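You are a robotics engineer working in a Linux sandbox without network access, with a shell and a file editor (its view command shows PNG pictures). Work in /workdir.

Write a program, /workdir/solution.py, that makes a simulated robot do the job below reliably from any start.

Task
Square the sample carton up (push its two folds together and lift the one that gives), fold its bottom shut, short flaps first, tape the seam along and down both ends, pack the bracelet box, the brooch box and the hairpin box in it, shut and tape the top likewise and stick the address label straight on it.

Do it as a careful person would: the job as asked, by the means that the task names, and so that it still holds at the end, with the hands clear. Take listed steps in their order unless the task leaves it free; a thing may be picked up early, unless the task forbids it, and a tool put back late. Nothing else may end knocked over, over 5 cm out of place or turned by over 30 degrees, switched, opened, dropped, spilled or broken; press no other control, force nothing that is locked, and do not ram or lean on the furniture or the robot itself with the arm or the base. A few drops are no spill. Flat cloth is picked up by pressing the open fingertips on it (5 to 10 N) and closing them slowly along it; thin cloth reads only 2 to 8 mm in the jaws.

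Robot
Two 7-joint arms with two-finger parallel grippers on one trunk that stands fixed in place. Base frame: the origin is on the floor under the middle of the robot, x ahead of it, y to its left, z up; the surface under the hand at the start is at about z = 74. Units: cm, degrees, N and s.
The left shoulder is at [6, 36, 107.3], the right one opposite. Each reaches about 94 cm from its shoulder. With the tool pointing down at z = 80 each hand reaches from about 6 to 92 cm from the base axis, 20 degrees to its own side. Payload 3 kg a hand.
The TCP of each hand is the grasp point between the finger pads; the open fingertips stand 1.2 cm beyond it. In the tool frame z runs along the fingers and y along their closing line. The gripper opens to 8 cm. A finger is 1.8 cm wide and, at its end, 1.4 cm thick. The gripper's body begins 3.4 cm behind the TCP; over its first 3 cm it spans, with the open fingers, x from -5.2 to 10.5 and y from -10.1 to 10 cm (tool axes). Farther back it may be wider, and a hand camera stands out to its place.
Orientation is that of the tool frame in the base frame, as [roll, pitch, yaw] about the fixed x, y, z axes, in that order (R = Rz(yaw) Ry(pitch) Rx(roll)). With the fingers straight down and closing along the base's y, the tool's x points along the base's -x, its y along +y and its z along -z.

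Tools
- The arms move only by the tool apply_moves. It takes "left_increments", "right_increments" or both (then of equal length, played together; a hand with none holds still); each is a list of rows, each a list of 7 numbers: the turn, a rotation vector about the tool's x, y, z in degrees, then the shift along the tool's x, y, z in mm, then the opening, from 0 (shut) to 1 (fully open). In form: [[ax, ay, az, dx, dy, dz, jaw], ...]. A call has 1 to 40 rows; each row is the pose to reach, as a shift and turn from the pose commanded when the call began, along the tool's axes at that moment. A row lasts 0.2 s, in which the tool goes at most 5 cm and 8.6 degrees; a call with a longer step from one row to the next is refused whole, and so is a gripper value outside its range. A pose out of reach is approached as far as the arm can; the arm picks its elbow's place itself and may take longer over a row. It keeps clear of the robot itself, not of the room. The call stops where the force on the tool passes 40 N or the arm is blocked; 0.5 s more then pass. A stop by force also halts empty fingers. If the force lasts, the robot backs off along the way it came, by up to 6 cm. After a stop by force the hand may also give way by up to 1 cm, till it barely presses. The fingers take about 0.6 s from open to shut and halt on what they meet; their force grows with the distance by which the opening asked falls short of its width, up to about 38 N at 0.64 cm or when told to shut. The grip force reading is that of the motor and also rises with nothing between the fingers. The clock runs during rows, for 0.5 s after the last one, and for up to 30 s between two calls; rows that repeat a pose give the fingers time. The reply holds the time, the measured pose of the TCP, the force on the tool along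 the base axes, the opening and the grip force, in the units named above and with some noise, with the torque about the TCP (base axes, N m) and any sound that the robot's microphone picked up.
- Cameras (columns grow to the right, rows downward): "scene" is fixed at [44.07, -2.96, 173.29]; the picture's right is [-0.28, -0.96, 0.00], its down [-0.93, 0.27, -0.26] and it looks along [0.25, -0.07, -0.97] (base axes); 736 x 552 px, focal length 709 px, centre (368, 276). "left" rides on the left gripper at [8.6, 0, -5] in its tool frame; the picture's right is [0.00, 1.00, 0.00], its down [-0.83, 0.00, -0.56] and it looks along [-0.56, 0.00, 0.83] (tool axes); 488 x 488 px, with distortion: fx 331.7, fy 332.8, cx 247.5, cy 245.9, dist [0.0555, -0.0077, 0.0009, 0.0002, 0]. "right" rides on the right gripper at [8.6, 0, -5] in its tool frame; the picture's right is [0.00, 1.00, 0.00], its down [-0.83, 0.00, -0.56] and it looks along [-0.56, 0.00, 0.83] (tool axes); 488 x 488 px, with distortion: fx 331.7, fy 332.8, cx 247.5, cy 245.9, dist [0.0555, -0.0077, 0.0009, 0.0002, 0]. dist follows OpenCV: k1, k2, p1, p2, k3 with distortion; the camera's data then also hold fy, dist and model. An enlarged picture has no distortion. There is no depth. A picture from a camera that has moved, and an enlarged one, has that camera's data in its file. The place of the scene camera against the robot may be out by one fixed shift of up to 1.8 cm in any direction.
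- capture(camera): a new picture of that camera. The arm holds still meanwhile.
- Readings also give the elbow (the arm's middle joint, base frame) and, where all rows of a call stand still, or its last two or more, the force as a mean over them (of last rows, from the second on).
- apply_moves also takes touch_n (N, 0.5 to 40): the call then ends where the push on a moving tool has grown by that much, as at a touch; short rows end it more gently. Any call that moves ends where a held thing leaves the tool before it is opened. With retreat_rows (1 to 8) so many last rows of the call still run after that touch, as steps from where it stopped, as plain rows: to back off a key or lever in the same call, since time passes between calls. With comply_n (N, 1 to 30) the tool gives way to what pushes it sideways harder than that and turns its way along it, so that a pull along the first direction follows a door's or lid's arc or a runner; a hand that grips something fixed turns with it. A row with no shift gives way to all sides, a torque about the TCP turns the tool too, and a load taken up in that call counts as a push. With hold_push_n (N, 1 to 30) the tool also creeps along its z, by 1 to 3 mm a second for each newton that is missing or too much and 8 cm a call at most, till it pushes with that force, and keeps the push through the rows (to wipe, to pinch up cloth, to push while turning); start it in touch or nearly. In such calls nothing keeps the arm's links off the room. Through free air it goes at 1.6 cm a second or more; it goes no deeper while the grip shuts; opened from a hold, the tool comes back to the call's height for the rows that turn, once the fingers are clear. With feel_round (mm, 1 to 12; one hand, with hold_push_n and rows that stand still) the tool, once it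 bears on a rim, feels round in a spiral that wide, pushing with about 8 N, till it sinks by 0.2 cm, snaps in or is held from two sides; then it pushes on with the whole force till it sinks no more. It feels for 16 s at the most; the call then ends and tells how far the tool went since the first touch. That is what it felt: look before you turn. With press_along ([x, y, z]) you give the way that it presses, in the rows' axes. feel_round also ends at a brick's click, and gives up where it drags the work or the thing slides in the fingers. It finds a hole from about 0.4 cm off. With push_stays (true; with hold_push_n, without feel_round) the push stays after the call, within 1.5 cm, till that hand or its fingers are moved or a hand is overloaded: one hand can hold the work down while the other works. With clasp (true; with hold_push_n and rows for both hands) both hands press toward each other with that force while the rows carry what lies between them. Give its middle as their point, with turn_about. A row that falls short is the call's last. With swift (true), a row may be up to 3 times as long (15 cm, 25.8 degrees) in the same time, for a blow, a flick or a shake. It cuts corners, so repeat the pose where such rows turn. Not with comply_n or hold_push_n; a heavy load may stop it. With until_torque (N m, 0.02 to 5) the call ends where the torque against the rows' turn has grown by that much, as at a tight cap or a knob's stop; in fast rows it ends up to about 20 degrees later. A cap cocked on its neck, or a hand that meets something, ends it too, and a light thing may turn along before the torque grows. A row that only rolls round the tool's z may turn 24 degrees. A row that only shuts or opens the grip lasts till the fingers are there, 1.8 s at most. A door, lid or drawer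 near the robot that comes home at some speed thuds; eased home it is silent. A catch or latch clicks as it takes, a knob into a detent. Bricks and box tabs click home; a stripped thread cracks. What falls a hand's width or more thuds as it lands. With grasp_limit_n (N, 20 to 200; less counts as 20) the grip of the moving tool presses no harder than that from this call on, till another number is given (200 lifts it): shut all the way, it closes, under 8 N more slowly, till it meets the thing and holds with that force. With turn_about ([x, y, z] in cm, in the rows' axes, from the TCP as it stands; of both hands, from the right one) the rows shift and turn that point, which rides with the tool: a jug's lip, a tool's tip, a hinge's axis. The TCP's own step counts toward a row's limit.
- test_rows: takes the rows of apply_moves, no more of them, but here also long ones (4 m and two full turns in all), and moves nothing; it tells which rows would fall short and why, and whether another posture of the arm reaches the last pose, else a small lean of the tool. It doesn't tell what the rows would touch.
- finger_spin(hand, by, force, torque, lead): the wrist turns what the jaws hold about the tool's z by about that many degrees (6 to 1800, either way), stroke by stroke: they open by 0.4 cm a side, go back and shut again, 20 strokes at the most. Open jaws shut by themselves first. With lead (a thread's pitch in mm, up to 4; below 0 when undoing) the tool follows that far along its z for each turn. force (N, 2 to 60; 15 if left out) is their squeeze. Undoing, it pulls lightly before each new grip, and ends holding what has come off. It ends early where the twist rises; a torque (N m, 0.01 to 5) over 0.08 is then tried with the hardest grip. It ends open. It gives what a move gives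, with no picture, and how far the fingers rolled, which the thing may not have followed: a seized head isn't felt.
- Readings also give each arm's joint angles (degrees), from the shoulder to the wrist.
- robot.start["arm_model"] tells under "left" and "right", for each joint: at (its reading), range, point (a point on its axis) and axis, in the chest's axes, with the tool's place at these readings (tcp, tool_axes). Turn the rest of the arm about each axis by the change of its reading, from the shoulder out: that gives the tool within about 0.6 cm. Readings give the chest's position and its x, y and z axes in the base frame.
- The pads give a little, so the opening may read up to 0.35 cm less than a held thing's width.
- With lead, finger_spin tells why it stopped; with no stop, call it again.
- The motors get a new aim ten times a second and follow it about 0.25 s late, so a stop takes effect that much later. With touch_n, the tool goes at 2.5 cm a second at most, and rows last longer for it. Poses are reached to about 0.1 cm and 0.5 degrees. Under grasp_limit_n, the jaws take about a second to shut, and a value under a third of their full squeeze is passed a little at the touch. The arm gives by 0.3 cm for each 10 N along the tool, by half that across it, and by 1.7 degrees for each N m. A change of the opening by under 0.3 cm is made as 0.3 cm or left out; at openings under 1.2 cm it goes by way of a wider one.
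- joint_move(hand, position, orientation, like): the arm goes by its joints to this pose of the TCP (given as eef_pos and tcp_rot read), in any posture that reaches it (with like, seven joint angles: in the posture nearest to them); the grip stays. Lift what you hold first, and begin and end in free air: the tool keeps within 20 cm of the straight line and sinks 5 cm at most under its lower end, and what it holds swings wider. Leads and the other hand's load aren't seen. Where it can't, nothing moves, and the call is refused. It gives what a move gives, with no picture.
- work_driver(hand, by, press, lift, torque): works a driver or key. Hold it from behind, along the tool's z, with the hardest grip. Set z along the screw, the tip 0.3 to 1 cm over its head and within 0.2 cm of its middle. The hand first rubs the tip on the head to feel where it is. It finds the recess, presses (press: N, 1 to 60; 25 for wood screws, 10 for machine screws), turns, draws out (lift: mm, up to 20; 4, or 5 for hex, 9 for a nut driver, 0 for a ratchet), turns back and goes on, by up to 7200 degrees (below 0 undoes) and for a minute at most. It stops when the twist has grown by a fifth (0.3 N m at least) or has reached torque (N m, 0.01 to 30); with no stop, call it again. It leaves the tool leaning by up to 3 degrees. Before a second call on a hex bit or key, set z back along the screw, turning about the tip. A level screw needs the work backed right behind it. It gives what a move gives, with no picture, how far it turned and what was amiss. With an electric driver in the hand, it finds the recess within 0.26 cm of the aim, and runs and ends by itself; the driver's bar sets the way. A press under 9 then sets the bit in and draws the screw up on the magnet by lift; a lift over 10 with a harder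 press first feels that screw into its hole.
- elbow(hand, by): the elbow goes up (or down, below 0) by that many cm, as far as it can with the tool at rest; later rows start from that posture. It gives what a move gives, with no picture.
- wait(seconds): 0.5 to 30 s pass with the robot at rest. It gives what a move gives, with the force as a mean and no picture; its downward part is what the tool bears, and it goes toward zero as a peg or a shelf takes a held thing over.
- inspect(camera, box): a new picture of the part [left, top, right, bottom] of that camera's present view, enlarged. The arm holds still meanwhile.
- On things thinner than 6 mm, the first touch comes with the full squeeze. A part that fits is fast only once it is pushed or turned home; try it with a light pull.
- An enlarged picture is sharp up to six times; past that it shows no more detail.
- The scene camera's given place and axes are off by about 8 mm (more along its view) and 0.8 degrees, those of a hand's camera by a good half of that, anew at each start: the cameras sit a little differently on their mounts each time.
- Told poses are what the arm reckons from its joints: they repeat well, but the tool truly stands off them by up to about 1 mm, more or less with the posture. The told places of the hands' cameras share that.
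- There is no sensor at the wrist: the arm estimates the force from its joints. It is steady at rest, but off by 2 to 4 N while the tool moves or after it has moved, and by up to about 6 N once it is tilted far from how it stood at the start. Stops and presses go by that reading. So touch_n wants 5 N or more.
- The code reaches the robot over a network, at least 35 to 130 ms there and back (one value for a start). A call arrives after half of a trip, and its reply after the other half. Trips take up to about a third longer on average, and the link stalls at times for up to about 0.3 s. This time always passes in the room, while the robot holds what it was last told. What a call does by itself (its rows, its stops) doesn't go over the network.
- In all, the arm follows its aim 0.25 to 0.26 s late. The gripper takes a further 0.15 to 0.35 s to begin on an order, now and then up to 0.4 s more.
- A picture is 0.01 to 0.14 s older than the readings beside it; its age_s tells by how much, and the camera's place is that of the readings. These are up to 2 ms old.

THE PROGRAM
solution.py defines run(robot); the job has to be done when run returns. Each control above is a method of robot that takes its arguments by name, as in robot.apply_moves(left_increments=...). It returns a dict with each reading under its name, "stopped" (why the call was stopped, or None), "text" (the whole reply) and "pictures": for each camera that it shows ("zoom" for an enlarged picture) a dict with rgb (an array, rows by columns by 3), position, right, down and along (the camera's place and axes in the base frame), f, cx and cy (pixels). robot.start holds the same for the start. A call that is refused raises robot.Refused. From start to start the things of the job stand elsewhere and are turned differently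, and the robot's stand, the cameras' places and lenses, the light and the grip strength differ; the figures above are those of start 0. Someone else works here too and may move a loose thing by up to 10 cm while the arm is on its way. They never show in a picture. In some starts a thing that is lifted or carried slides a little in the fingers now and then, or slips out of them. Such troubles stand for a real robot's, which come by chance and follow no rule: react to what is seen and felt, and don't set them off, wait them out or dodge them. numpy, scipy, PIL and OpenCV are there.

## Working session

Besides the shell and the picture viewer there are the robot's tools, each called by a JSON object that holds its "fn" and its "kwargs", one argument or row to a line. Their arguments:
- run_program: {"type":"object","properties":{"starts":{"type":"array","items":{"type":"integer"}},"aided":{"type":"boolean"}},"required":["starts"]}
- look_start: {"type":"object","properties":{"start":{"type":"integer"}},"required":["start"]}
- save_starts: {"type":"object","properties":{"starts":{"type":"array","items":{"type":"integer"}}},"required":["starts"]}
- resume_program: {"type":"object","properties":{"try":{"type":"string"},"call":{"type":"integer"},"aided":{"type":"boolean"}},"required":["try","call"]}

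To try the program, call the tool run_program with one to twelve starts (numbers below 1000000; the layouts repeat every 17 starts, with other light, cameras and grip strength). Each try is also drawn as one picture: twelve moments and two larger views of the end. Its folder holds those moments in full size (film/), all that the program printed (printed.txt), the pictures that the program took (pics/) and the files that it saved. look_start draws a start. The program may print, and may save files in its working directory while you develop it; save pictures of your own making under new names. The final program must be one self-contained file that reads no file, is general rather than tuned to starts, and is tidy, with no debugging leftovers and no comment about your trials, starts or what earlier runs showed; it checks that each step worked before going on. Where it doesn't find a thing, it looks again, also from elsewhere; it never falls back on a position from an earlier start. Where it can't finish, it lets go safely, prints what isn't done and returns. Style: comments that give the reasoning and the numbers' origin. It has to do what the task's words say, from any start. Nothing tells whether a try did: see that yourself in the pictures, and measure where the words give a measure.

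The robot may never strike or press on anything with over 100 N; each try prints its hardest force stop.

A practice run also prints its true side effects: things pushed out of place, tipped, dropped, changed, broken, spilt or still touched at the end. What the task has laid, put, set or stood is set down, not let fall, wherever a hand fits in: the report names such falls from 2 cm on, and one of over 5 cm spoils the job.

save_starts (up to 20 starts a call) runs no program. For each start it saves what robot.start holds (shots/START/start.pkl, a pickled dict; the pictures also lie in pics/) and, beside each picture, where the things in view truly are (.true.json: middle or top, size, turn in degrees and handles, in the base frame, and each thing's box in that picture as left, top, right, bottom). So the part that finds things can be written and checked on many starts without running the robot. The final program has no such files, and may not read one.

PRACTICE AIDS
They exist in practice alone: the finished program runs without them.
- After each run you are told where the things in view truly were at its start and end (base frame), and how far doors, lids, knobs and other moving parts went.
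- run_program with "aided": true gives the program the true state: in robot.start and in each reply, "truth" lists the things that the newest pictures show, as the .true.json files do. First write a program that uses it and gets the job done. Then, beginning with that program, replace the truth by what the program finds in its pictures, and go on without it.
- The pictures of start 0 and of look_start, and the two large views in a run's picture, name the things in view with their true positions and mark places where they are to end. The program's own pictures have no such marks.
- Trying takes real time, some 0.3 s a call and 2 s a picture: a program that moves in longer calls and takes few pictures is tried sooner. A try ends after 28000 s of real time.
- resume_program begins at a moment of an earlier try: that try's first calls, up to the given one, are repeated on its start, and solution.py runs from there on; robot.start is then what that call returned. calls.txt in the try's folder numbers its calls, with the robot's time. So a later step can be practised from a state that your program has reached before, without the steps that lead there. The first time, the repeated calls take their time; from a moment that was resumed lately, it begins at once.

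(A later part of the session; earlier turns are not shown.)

```bash
cd /workdir && ls && wc -l src/*.py dev.py
```

```text
__pycache__
base.py
dev.py
exp.py
kin.py
pics
pipe.py
prog.py
runs
shots
solution.py
src
start0
tools
view
  306 src/a_base.py
  152 src/b_things.py
  350 src/c_eyes.py
  764 src/d_job.py
  155 dev.py
 1727 total
```

```bash
cd /workdir && cat src/a_base.py
```

```text
"""Set up a folding carton, pack three gift boxes in it, tape it shut and label it.

Lengths are in cm, angles in degrees, forces in N, all in the robot's base frame.
Everything is found with the two hand cameras, which are first calibrated on the table.
"""
import contextlib
import functools
import itertools
import math
from dataclasses import dataclass, field, replace

import cv2
import numpy as np
from scipy import ndimage
from scipy.optimize import least_squares
from scipy.spatial import ConvexHull
from scipy.spatial.transform import Rotation

X, Y, Z = np.eye(3)
HANDS = ('left', 'right')
OTHER = {'left': 'right', 'right': 'left'}
TABLE = 74.0
SHOULDER = {'left': np.array([6.0, 36.0, 107.3]), 'right': np.array([6.0, -36.0, 107.3])}
OPEN = 8.0      # the jaws' full opening
TIP = 1.2       # the fingertips stand this far beyond the TCP


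class Snag(Exception):
    """A step did not go as planned."""


# ---------------------------------------------------------------- geometry

def vec(*values):
    return np.array(values, float)


def unit(v):
    return np.asarray(v, float) / np.linalg.norm(v)


def level(v):
    return vec(v[0], v[1], 0)


def sind(angle):
    return math.sin(math.radians(angle))


def cosd(angle):
    return math.cos(math.radians(angle))


def wrap(angle, period=360):
    return (angle + period / 2) % period - period / 2


def direction(heading):
    return vec(cosd(heading), sind(heading), 0)


def heading_of(v):
    return math.degrees(math.atan2(v[1], v[0]))


def turned(axis, angle):
    return cv2.Rodrigues(unit(axis) * math.radians(angle))[0]


def rotvec(R):
    return Rotation.from_matrix(R).as_rotvec(degrees=True)


def angle_between(Ra, Rb):
    return float(np.linalg.norm(rotvec(Ra.T @ Rb)))


def tool(toward, lean, camera):
    """Tool axes: fingers leaning from straight down toward a level direction, camera (tool x) on a given side."""
    z = toward * sind(lean) - Z * cosd(lean)
    x = unit(camera - z * (camera @ z))
    return np.column_stack([x, np.cross(z, x), z])


def upright(camera):
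    """Tool axes with the fingers straight down."""
    return tool(X, 0, camera)


@dataclass
class Pose:
    """A place and axes; for a hand also the opening of its jaws (None leaves it as it is)."""
    p: np.ndarray
    R: np.ndarray
    gap: float = None

    def __add__(self, shift):
        return Pose(self.p + shift, self.R, self.gap)

    def __matmul__(self, other):
        return Pose(self.p + self.R @ other.p, self.R @ other.R, other.gap)

    def inverse(self):
        return Pose(-self.R.T @ self.p, self.R.T)

    def place(self, points):
        return np.asarray(points, float) @ self.R.T + self.p

    def at_height(self, z):
        return Pose(vec(self.p[0], self.p[1], z), self.R, self.gap)

    def opened(self, gap):
        return Pose(self.p, self.R, gap)

    @property
    def heading(self):
        return heading_of(self.R[:, 0])


def lying_at(p, heading):
    return Pose(np.asarray(p, float), turned(Z, heading))


def tip_at(point, R, edge, gap):
    """The pose that puts the fingertips' end, `edge` along tool x from their middle, on a point."""
    return Pose(point - R @ vec(edge, 0, TIP), R, gap)


def patch(middle, heading, length, width):
    """A block over a rectangle of the table."""
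    return lying_at(level(middle) + TABLE * Z, heading), vec(length, width, 20)


def clearance(points, blocks):
    """Least distance from points to blocks (pose of the middle, size); below 0 inside one."""
    least = math.inf
    for pose, size in blocks:
        q = np.abs((points - pose.p) @ pose.R) - np.asarray(size) / 2
        least = min(least, (np.linalg.norm(np.maximum(q, 0), axis=1) + np.minimum(q.max(axis=1), 0)).min())
    return least


# ---------------------------------------------------------------- arms

class Arms:
    """Moves in the base frame, on top of the robot's tool-frame rows."""

    PARK = {'left': Pose(vec(45, 30, 108), upright(-X)), 'right': Pose(vec(45, -45, 108), upright(-X))}

    def __init__(self, robot):
        self.robot = robot
        self.readings = robot.start
        self.sounds = []
        self.dropped = False        # whether a held thing has left the fingers
        self.aim = {hand: self.pose(hand) for hand in HANDS}

    def call(self, control, **arguments):
        reply = getattr(self.robot, control)(**arguments)
        if 'left_eef_pos' in reply:
            self.readings = reply
        self.dropped |= 'left the tool' in (reply.get('stopped') or '')
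        for line in reply['text'].splitlines():
            if line.startswith('heard:'):
                self.sounds += line[6:].replace(',', ' ').split()
        return reply

    def pose(self, hand):
        R = Rotation.from_euler('xyz', self.readings[hand + '_tcp_rot'], degrees=True).as_matrix()
        return Pose(vec(*self.readings[hand + '_eef_pos']), R, self.width(hand))

    def width(self, hand):
        return self.readings[hand + '_gripper_width']

    def force(self, hand):
        return vec(*self.readings[hand + '_ft_force'])

    def wait(self, seconds):
        self.call('wait', seconds=seconds)

    def rows(self, ways, step, turn):
        """Cut the hands' ways into equally many poses, each within step and turn of the last."""
        rows = {hand: [self.aim[hand]] for hand in ways}
        for goals in zip(*ways.values()):
            legs = {hand: (rows[hand][-1], goal) for hand, goal in zip(ways, goals)}
            count = max(1, *(math.ceil(max(np.linalg.norm(b.p - a.p) / step, angle_between(a.R, b.R) / turn) - 1e-6)
                             for a, b in legs.values()))
            for hand, (a, b) in legs.items():
                swing, gap = rotvec(a.R.T @ b.R), a.gap if b.gap is None else b.gap
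                for t in np.arange(1, count + 1) / count:
                    R = a.R @ Rotation.from_rotvec(swing * t, degrees=True).as_matrix()
                    rows[hand].append(Pose(a.p + t * (b.p - a.p), R, a.gap + t * (gap - a.gap)))
        return {hand: poses[1:] for hand, poses in rows.items()}

    def move(self, ways, step=3.0, turn=7.0, settle=0, **options):
        """Go through poses ({hand: pose or list}) in straight lines; True if a touch that was asked for came."""
        rows = self.rows({hand: way if isinstance(way, list) else [way] for hand, way in ways.items()}, step, turn)
        rows = {hand: poses + poses[-1:] * settle for hand, poses in rows.items()}
        for first in range(0, len(next(iter(rows.values()))), 40):
            increments = {}
            for hand, poses in rows.items():
                back = self.aim[hand].inverse()
                increments[hand + '_increments'] = [
                    [*map(float, rotvec(q.R)), *map(float, 10 * q.p), float(np.clip(q.gap / OPEN, 0, 1))]
                    for q in (back @ pose for pose in poses[first:first + 40])]
            stopped = self.call('apply_moves', **increments, **options)['stopped']
            for hand, poses in rows.items():
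                self.aim[hand] = poses[first:first + 40][-1]
            short = [hand for hand in rows if np.linalg.norm(self.pose(hand).p - self.aim[hand].p) > 1.6
                     or angle_between(self.pose(hand).R, self.aim[hand].R) > 6]
            if stopped or short:
                for hand in rows:
                    self.aim[hand] = self.pose(hand).opened(self.aim[hand].gap)
                if stopped and 'touch_n' in options and 'as was asked' in stopped:
                    return True
                raise Snag(stopped or f'the {short[0]} hand fell short of its pose')
        return False

    def go(self, hand, way, **options):
        return self.move({hand: way}, **options)

    def shift(self, hand, by, **options):
        return self.go(hand, self.aim[hand] + by, **options)

    def grip(self, hand, gap, **options):
        self.aim[hand] = self.aim[hand].opened(gap)
        self.go(hand, self.aim[hand], settle=5, **options)

    def column(self, hand, pose, z):
        """The way straight up from a pose to height z, bent toward the shoulder where the reach ends."""
        way = []
        for height in np.linspace(pose.p[2], z, math.ceil((z - pose.p[2]) / 4) + 1)[1:]:
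            pose = pose.at_height(height)
            while self.spare_reach(hand, pose) < -0.5:
                pose += unit(level(SHOULDER[hand] - pose.p)) / 2
            way.append(pose)
        return way

    def follow(self, ways, **options):
        """Move along ways of unequal length; a hand that is through waits at its end."""
        ways = {hand: way for hand, way in ways.items() if way}
        if ways:
            count = max(map(len, ways.values()))
            self.move({hand: way + way[-1:] * (count - len(way)) for hand, way in ways.items()}, **options)

    def rise(self, z, *hands):
        self.follow({hand: self.column(hand, self.aim[hand], z) for hand in hands if self.aim[hand].p[2] < z - 1}, step=4.5)

    @staticmethod
    def posture(hand, pose):
        """Joint angles near the usual elbow-up posture for a pose."""
        side = 1 if hand == 'left' else -1
        bearing = heading_of(pose.p - SHOULDER[hand])
        tilt = Rotation.align_vectors([-Z], [pose.R[:, 2]])[0]
        # Joint 7 runs from -209 to 119 and follows the tool's yaw against the arm's bearing.
        roll = wrap(side * (heading_of(-tilt.apply(pose.R[:, 0])) - bearing) + 45) - 45
        return [-side * bearing, 15, 0, 120, 0, 50, roll]

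    def swing(self, hand, pose, like=None):
        """Go by the joints, which also sets the arm's posture."""
        reply = self.call('joint_move', hand=hand, position=[float(x) for x in pose.p],
                          orientation=[float(x) for x in Rotation.from_matrix(pose.R).as_euler('xyz', degrees=True)],
                          like=[float(x) for x in like or self.posture(hand, pose)])
        self.aim[hand] = (self.pose(hand) if reply['stopped'] else pose).opened(self.aim[hand].gap)
        if reply['stopped']:
            raise Snag(reply['stopped'])

    def hop(self, goals, high, like=None):
        """Up, across by the joints and straight down to the goals."""
        self.rise(high, *goals)
        ways = {hand: self.column(hand, goal, max(high, goal.p[2]))[::-1] + [goal] for hand, goal in goals.items()}
        # The hand whose goal lies clearer of the other hand goes first.
        order = sorted(goals, key=lambda hand: -np.linalg.norm(ways[hand][0].p - self.aim[OTHER[hand]].p))
        for hand in order:
            try:
                self.swing(hand, ways[hand][0], like and like.get(hand))
            except self.robot.Refused:
                # No direct way: a hand that is still to move steps aside, and this one starts afresh.
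                for other in order[order.index(hand):][::-1]:
                    self.swing(other, self.PARK[other].at_height(high))
                self.swing(hand, ways[hand][0], like and like.get(hand))
        self.follow({hand: way for hand, way in ways.items()
                     if len(way) > 1 or way[0].gap not in (None, self.aim[hand].gap)}, step=4.5)

    def park(self, *hands, high=108):
        self.hop({hand: self.PARK[hand].at_height(high) for hand in hands}, high)

    def outline(self, hand, pose):
        """Points on the outside of a hand and its wrist, for judging room."""
        half = pose.gap / 2
        points = [(x, y, z) for x in (-2, 2) for y in np.linspace(-10.1, 10.1, 9) for z in (-3.4, -10)]
        points += [(x, y, z) for x, z in ((-5.2, -4.2), (6.7, -3.2), (10.5, -3.2)) for y in (-1.7, 1.7)]
        points += [(x, s * (half + y), z) for x in (-0.9, 0.9) for s in (-1, 1) for y, z in ((1.4, TIP), (2.6, -3.4))]
        # The wrist's housing hangs 11 cm behind the TCP, on the side of the shoulder.
        inward = unit(level(SHOULDER[hand] - pose.p))
        housing = [pose.p - 11 * pose.R[:, 2] + d * inward + s * np.cross(Z, inward)
                   for d in (4, 10, 17) for s in (-4, 4)]
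        return np.vstack([pose.place(points), housing])

    def spare_roll(self, hand, pose):
        """How much farther the last joint could turn in the usual posture."""
        return 164 - abs(self.posture(hand, pose)[6] + 45)

    @staticmethod
    def spare_reach(hand, pose):
        """How much farther the wrist, 21 cm behind the TCP, could go from the shoulder."""
        return 78.5 - np.linalg.norm(pose.p - 21 * pose.R[:, 2] - SHOULDER[hand])
```

```bash
cd /workdir && cat src/b_things.py && cat src/c_eyes.py | head -180
```

```text
# ---------------------------------------------------------------- the things' shapes

@dataclass
class Shape:
    """What a camera sees of a thing: solid blocks (pose of the middle, size), further lines, spots of one colour."""
    blocks: list
    lines: list = ()
    colour: str = 'wood'
    spots: np.ndarray = field(default_factory=lambda: np.zeros((0, 3)))

    def at(self, pose):
        return Shape([(pose @ block, size) for block, size in self.blocks], [pose.place(line) for line in self.lines],
                     self.colour, pose.place(self.spots))

    def strokes(self):
        """The two ends of every short piece of the edges."""
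        lines = [pose.place(line) for pose, size in self.blocks for line in block_edges(*size)] + list(self.lines)
        return np.vstack([line[:-1] for line in lines]), np.vstack([line[1:] for line in lines])

    def hides(self, points, eye):
        """Whether a block lies between each point and the eye."""
        hidden = np.zeros(len(points), bool)
        for pose, size in self.blocks:
            start, ray, half = (points - pose.p) @ pose.R, (eye - points) @ pose.R + 1e-9, np.asarray(size) / 2 - 0.02
            crossings = np.sort([(-half - start) / ray, (half - start) / ray], axis=0)
            hidden |= np.maximum(crossings[0].max(axis=1), 0) < np.minimum(crossings[1].min(axis=1), 1)
        return hidden


@functools.cache
def block_edges(*size):
    return [np.linspace(corner, corner + size[axis] * np.eye(3)[axis], round(size[axis]) + 1)
            for corner in np.array(list(itertools.product((-0.5, 0.5), repeat=3))) * size
            for axis in range(3) if corner[axis] < 0 and size[axis] > 1]


def block(middle, size):
    return lying_at(middle, 0), size


def ring(middle, radius):
    return np.array([middle + radius * direction(angle) for angle in np.linspace(0, 360, round(8 * radius) + 5)])


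def spots(middle, length, width, count=6):
    steps = np.linspace(-0.5, 0.5, count)
    return np.array([middle + vec(length * x, width * y, 0) for x in steps for y in steps])


# Colours, as the logarithms of red over green and of blue over green, less those of the table's wood.
PALETTE = {'wood': (0, 0), 'card': (0.08, -0.13), 'print': (0.3, -0.2), 'tape': (0.22, -0.65), 'red': (1.0, 0),
           'white': (-0.15, 0.28), 'blue': (-0.5, 0.65), 'bracelet': (0.25, 1.0), 'brooch': (-0.21, 0.03),
           'hairpin': (-0.08, -0.21)}

# The carton, measured between the middles of its card: hinge to hinge, wall height, flap length, thickness.
LONG, WIDE, WALL, FLAP, CARD = 22.36, 15.36, 9.6, 7.5, 0.36
SHORT_FLAPS, LONG_FLAPS = ('left', 'right'), ('near', 'far')

# Gift boxes: length, width, height. A box's axes run along these three from its middle.
BOXES = {'bracelet': vec(10.5, 5.0, 3.2), 'brooch': vec(7.5, 5.2, 3.6), 'hairpin': vec(9.5, 4.4, 3.0)}

# The tape gun lies on its side. Its axes: from the handle's middle toward the roller, to the left, up.
GUN_MIDDLE = 2.9                    # the handle's height over the table
ROLL, ROLL_RADIUS = vec(13.0, 2.65, 0), 5.35
ROLLER = vec(23.2, -3.2, 0)         # radius 1.2

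GUN = Shape([block((0.7, 0, 0), (12.85, 2.0, 2.45))],
            [ring(ROLL + 2.4 * Z, ROLL_RADIUS), ring(ROLL + 2.4 * Z, 3.64), ring(ROLLER + (0.3, 0.1, 2.4), 1.2)],
            'blue', np.vstack([spots(ROLL + 2.4 * Z, 4.4, 4.4, 4), spots(vec(0.7, 0, 1.25), 11, 1, 5)]))

# The label lies on its feeder and overhangs it. Its axes: from its middle away from the overhang, to the left, up.
LABEL, FEEDER = vec(11.4, 7.6), vec(11.8, 12.0, 7.5)
BARE_LABEL = Shape([block((0, 0, 0), (11.6, 7.7, 0.06))], (), 'white', spots(0.05 * Z, 10.4, 6.6))
FED_LABEL = replace(BARE_LABEL, blocks=BARE_LABEL.blocks + [block((3.05, 0, -3.87), (10.75, 11.8, 7.25))])


def box_shape(name):
    """A box shows its lid, which ends half a centimetre over the table."""
    length, width, height = BOXES[name]
    return Shape([block((0, 0, 0.2), (length, width, height - 0.6))], (), name, spots(height / 2 * Z, length - 1, width - 1))


@dataclass
class Carton:
    """Where the carton is and how it is folded.

    It lies (on a long wall), stands bottom up (on its open top flaps) or stands upright (on its shut bottom).
    a runs along the seam from the left end to the right one, n across it to the far side.
    skew is the angle from a to the end walls. flaps are the upper four: 0 stands open, 90 is shut.
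    """
    c: np.ndarray
    heading: float
    stage: str = 'lying'
    skew: float = 2.0
    flaps: dict = field(default_factory=lambda: dict.fromkeys(SHORT_FLAPS + LONG_FLAPS, 0.0))

    @property
    def a(self):
        return direction(self.heading)

    @property
    def n(self):
        return direction(self.heading + 90)

    @property
    def rim(self):
        """Height of the long flaps' hinges; the short flaps hinge one thickness lower."""
        return TABLE + WALL + (FLAP + 0.1 if self.stage == 'bottom up' else CARD / 2)

    @property
    def height(self):
        if self.stage == 'lying':
            return TABLE + CARD + WIDE * sind(self.skew)
        return self.rim + FLAP * max(0, *(cosd(angle) for angle in self.flaps.values()))

    @property
    def loose(self):
        """The angles that a step may have changed."""
        return ('skew',) * (self.skew < 92) + (SHORT_FLAPS + LONG_FLAPS) * (self.skew > 80)

    def inward(self, side):
        return {'left': self.a, 'right': -self.a, 'near': self.n, 'far': -self.n}[side]

    def folded(self, **flaps):
        return replace(self, flaps={**self.flaps, **flaps})

    def shape(self):
        """Four walls with a flap at either end; the hinges between the walls lie on their inner faces."""
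        lower = 90 if self.stage == 'upright' else 0
        across, blocks = direction(self.skew), []
        for side, along, middle, length in (('near', X, -7.5 * across, 22), ('far', -X, 7.5 * across, 22),
                                            ('left', -across, -11 * X, 15), ('right', across, 11 * X, 15)):
            inward = np.cross(Z, along)
            wall = Pose(middle - CARD / 2 * inward, np.column_stack([along, inward, Z]))
            height = WALL - 2 * CARD * (side in SHORT_FLAPS)
            blocks.append((wall, (length - 0.2, CARD, height)))
            for up, angle in ((1, self.flaps[side]), (-1, lower)):
                hinge = Pose(up * height / 2 * Z, turned(X, -up * angle))
                blocks.append((wall @ hinge @ lying_at(up * FLAP / 2 * Z, 0), (length - 2 * CARD, CARD, FLAP)))
        if self.stage == 'lying':
            # The far wall is on top and shows its print.
            return Shape(blocks, (), 'print', spots(0 * X, 9, 4) @ turned(X, 90) + 7.5 * across + CARD * Y).at(
                Pose(self.c + (TABLE + CARD + 7.5 * sind(self.skew)) * Z, np.column_stack([self.a, Z, -self.n])))
        return Shape(blocks).at(lying_at(self.c + (self.rim - WALL / 2) * Z, self.heading))

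    def on_flap(self, side, angle, out, face):
        """A point on a long flap at this angle, `out` from its hinge, on its inner (1) or outer (-1) face."""
        m = self.inward(side)
        along, normal = m * sind(angle) + Z * cosd(angle), m * cosd(angle) - Z * sind(angle)
        return self.c - WIDE / 2 * m + self.rim * Z + out * along + face * CARD / 2 * normal


# ---------------------------------------------------------------- pictures

@dataclass
class Camera:
    """What is learnt about a hand's camera: its mount's error, in its own axes, and the table's tint as it sees it."""
    mount: Pose = field(default_factory=lambda: lying_at((0, 0, 0), 0))
    wood: np.ndarray = field(default_factory=lambda: vec(0.17, -0.3))


class View:
    """An undistorted picture from a hand's camera, with the camera's calibrated pose."""

    def __init__(self, picture, hand, tool_pose, camera):
        self.hand, self.tool, self.camera = hand, tool_pose, camera
        self.focal, self.centre = vec(picture['f'], picture.get('fy', picture['f'])), vec(picture['cx'], picture['cy'])
        K = np.array([[self.focal[0], 0, self.centre[0]], [0, self.focal[1], self.centre[1]], [0, 0, 1]])
        self.size = picture['rgb'].shape[1::-1]
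        maps = cv2.initUndistortRectifyMap(K, vec(*picture.get('dist', [0] * 5)), None, K, self.size, cv2.CV_32FC1)
        self.rgb = cv2.remap(picture['rgb'], *maps, cv2.INTER_CUBIC, borderMode=cv2.BORDER_REPLICATE).astype(np.float32)
        axes = Rotation.from_matrix(np.column_stack([picture[axis] for axis in ('right', 'down', 'along')]))
        self.told = Pose(vec(*picture['position']), axes.as_matrix())
        # Pixels that show the room, and not the picture's rim or the hand's own fingers.
        usable = cv2.remap(np.ones(self.size[::-1], np.uint8), *maps, cv2.INTER_NEAREST)
        for side in (-1, 1):
            finger = [(x, side * (tool_pose.gap / 2 + y), z) for x in (-1.1, 1.1)
                      for y, z in ((-0.1, 1.3), (1.6, 1.3), (0, -4.5), (3.4, -4.5))]
            cv2.fillConvexPoly(usable, cv2.convexHull(self.project(tool_pose.place(finger)).astype(np.int32)), 0)
        self.usable = cv2.erode(usable, np.ones((9, 9)), borderValue=0).astype(np.float32)
        red, green, blue = np.log(self.rgb + 8).transpose(2, 0, 1)
        self.shades = np.dstack([(red + green + blue) / 3, red - green, blue - green])
        self.cue_maps = {}

    @property
    def pose(self):
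        return self.told @ self.camera.mount

    def colours(self):
        """For each pixel, the nearest colour of the palette."""
        tint = cv2.GaussianBlur(self.shades, (0, 0), 1)[..., 1:] - self.camera.wood
        return np.argmin([((tint - colour) ** 2) @ (1, 0.4) for colour in PALETTE.values()], axis=0)

    def shows(self, colour):
        shown = self.colours == list(PALETTE).index(colour)
        if colour == 'white':       # the grey floor has the same tint, but is darker than the table
            shown &= self.shades[..., 0] > np.median(self.shades[..., 0])
        return shown.astype(np.float32)

    def cues(self, blur, colour):
        """For each pixel its edge, as a vector at twice the angle of the edge's normal, and the share of a colour.

        Twice the angle makes an edge count the same whichever side is the darker. The vector is nearly
        1 long on the crest of any clear edge, so that no single strong edge outweighs the rest.
        """
        if (blur, colour) not in self.cue_maps:
            smooth = cv2.GaussianBlur(self.shades, (0, 0), blur) * np.float32([1, 2, 1.3])
            dx, dy = (cv2.Sobel(smooth, -1, *way) * (blur / 8) for way in ((1, 0), (0, 1)))
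            edge = np.dstack([(dx * dx - dy * dy).sum(axis=2), 2 * (dx * dy).sum(axis=2)])
            strength = np.sqrt(np.linalg.norm(edge, axis=2)) + 1e-6
            crest = cv2.dilate(strength, np.ones((2 * round(1.5 * blur) + 1,) * 2))
            cues = np.dstack([edge / (strength * (crest + 0.04))[..., None], cv2.GaussianBlur(self.shows(colour), (0, 0), blur)])
            self.cue_maps[blur, colour] = cues * self.usable[..., None]
        return self.cue_maps[blur, colour]

    def project(self, points):
        pose = self.pose
        local = (points - pose.p) @ pose.R
        return local[..., :2] / np.maximum(local[..., 2:], 0.5) * self.focal + self.centre

    def on_plane(self, pixels, z):
        """Where these pixels' rays meet the level plane at height z."""
        pose, flat = self.pose, (np.asarray(pixels) - self.centre) / self.focal
        rays = np.concatenate([flat, np.ones_like(flat[..., :1])], axis=-1) @ pose.R.T
        return pose.p + rays * (z - pose.p[2]) / np.minimum(rays[..., 2:], -1e-3)

    @staticmethod
    def read(image, pixels):
        """An image's values at pixels given in an array of rows by columns."""
        return cv2.remap(image, np.clip(pixels, -9, 9999).astype(np.float32), None, cv2.INTER_LINEAR)

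    def sees(self, pixels):
        return self.read(self.usable, pixels) > 0.5


class Plan:
    """A level grid over the table, onto which views are laid."""

    def __init__(self, z, step, low=(15, -110), high=(115, 60)):
        x, y = np.meshgrid(np.arange(low[0], high[0], step), np.arange(low[1], high[1], step), indexing='ij')
        self.points, self.step = np.dstack([x, y, np.full_like(x, z)]), step

    def lay(self, view, image, farthest=75):
        """The image on this grid, and where the view covers it."""
        pixels = view.project(self.points)
        near = np.linalg.norm(self.points - view.pose.p, axis=2) < farthest
        return view.read(image, pixels), view.sees(pixels) & near


class Overlay:
    """A shape laid over views. It scores how well the shape would fit them with slightly other parameters."""

    def __init__(self, views, shape_of, values, blur):
        def points_of(shape):
            return np.vstack([np.mean(shape.strokes(), axis=0), shape.spots])
        self.values, shape = values, shape_of(values)
        points, (starts, ends) = points_of(shape), shape.strokes()
        # The points at the present values, then how they move with each parameter.
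        motion = np.array([points] + [(points_of(shape_of(values + step)) - points) / 0.1 for step in 0.1 * np.eye(len(values))])
        self.layers, self.length = [], 1e-6
        for view in views:
            pose = view.pose
            seen = view.sees(view.project(points)[None])[0] & ~shape.hides(points, pose.p)
            if seen.sum() < 5:
                continue
            du, dv = (view.project(ends) - view.project(starts)).T
            length = np.hypot(du, dv) + 1e-9
            weights = np.zeros((len(points), 3))
            weights[:len(starts), :2] = np.column_stack([dv * dv - du * du, -2 * du * dv]) / length[:, None]
            self.length += length[seen[:len(starts)]].sum()
            weights[len(starts):, 2] = 0.5 * length[seen[:len(starts)]].sum() / max(len(shape.spots), 1)
            local = motion[:, seen] @ pose.R
            local[0] -= pose.p @ pose.R
            pixels = max(1.0, round(blur * view.focal[0] / np.median(local[0, :, 2])))
            self.layers.append((view, view.cues(pixels, shape.colour), local.astype(np.float32), weights[seen].astype(np.float32)))

    def scores(self, trials):
        """For each trial: the length in pixels that lies on the pictures' edges, and the like for the colour."""
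        offsets = np.column_stack([np.ones(len(trials)), trials - self.values]).astype(np.float32)
        total = np.zeros((len(trials), 3))
        for view, cues, local, weights in self.layers:
            at = np.tensordot(offsets, local, 1)
            pixels = at[..., :2] / np.maximum(at[..., 2:], 0.5) * np.float32(view.focal) + np.float32(view.centre)
            total += np.einsum('tpc,pc->tc', view.read(cues, pixels), weights)
        return np.column_stack([total[:, 0] + total[:, 1], total[:, 2]])


@dataclass
class Fit:
    values: np.ndarray
    score: float
    edges: float        # the share of the shape's visible edges that the pictures bear out
    colour: float       # the share of its spots that have its colour


def fit(views, shape_of, starts, spread, keep=4):
    """The parameters, within `spread` of one of the starts, at which a shape fits the views best.

    Trials strewn over blurred pictures give a few candidates; each is then narrowed down on ever sharper ones.
    """
    random, spread = np.random.default_rng(0), np.asarray(spread, float)
    candidates = []
    for start in starts:
        overlay = Overlay(views, shape_of, np.asarray(start, float), 0.6)
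        # Things are mostly where they were expected, so half of the trials stay near the start.
        reach = np.repeat([1, 0.25], 3000 // max(2, len(starts)))[:, None] * spread
        trials = start + reach * random.uniform(-1, 1, reach.shape)
        candidates += zip(overlay.scores(trials).sum(axis=1), trials)
    candidates, fits = [values for _, values in sorted(candidates, key=lambda c: -c[0])], []
    while candidates and len(fits) < keep:
        values = candidates[0]
        candidates = [other for other in candidates[:200] if np.abs((other - values) / spread).max() > 0.3]
        for blur in (0.6, 0.25, 0.08):
            overlay = Overlay(views, shape_of, values, blur)
            # A step moves the shape's points by about as much as the pictures are blurred.
            lever = np.max([np.linalg.norm(local[1:], axis=2).max(axis=1) for *_, local, _ in overlay.layers] or [1], axis=0)
            scatter = np.diag(np.minimum((blur + 0.1) / (lever + 1e-6), spread / 2) ** 2) * 2
            for _ in range(7):
                trials = random.multivariate_normal(values, scatter, 120)
                best = trials[np.argsort(-overlay.scores(trials).sum(axis=1))[:15]]
                scatter = 0.4 * scatter + 0.6 * (best - values).T @ (best - values) / len(best)
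                values = best.mean(axis=0)
        overlay = Overlay(views, shape_of, values, 0.08)
        edges, colour = overlay.scores(values[None])[0]
        fits.append(Fit(values, edges + colour - 0.15 * overlay.length, edges / overlay.length, 2 * colour / overlay.length))
    return max(fits, key=lambda f: f.score)


class Eyes:
```

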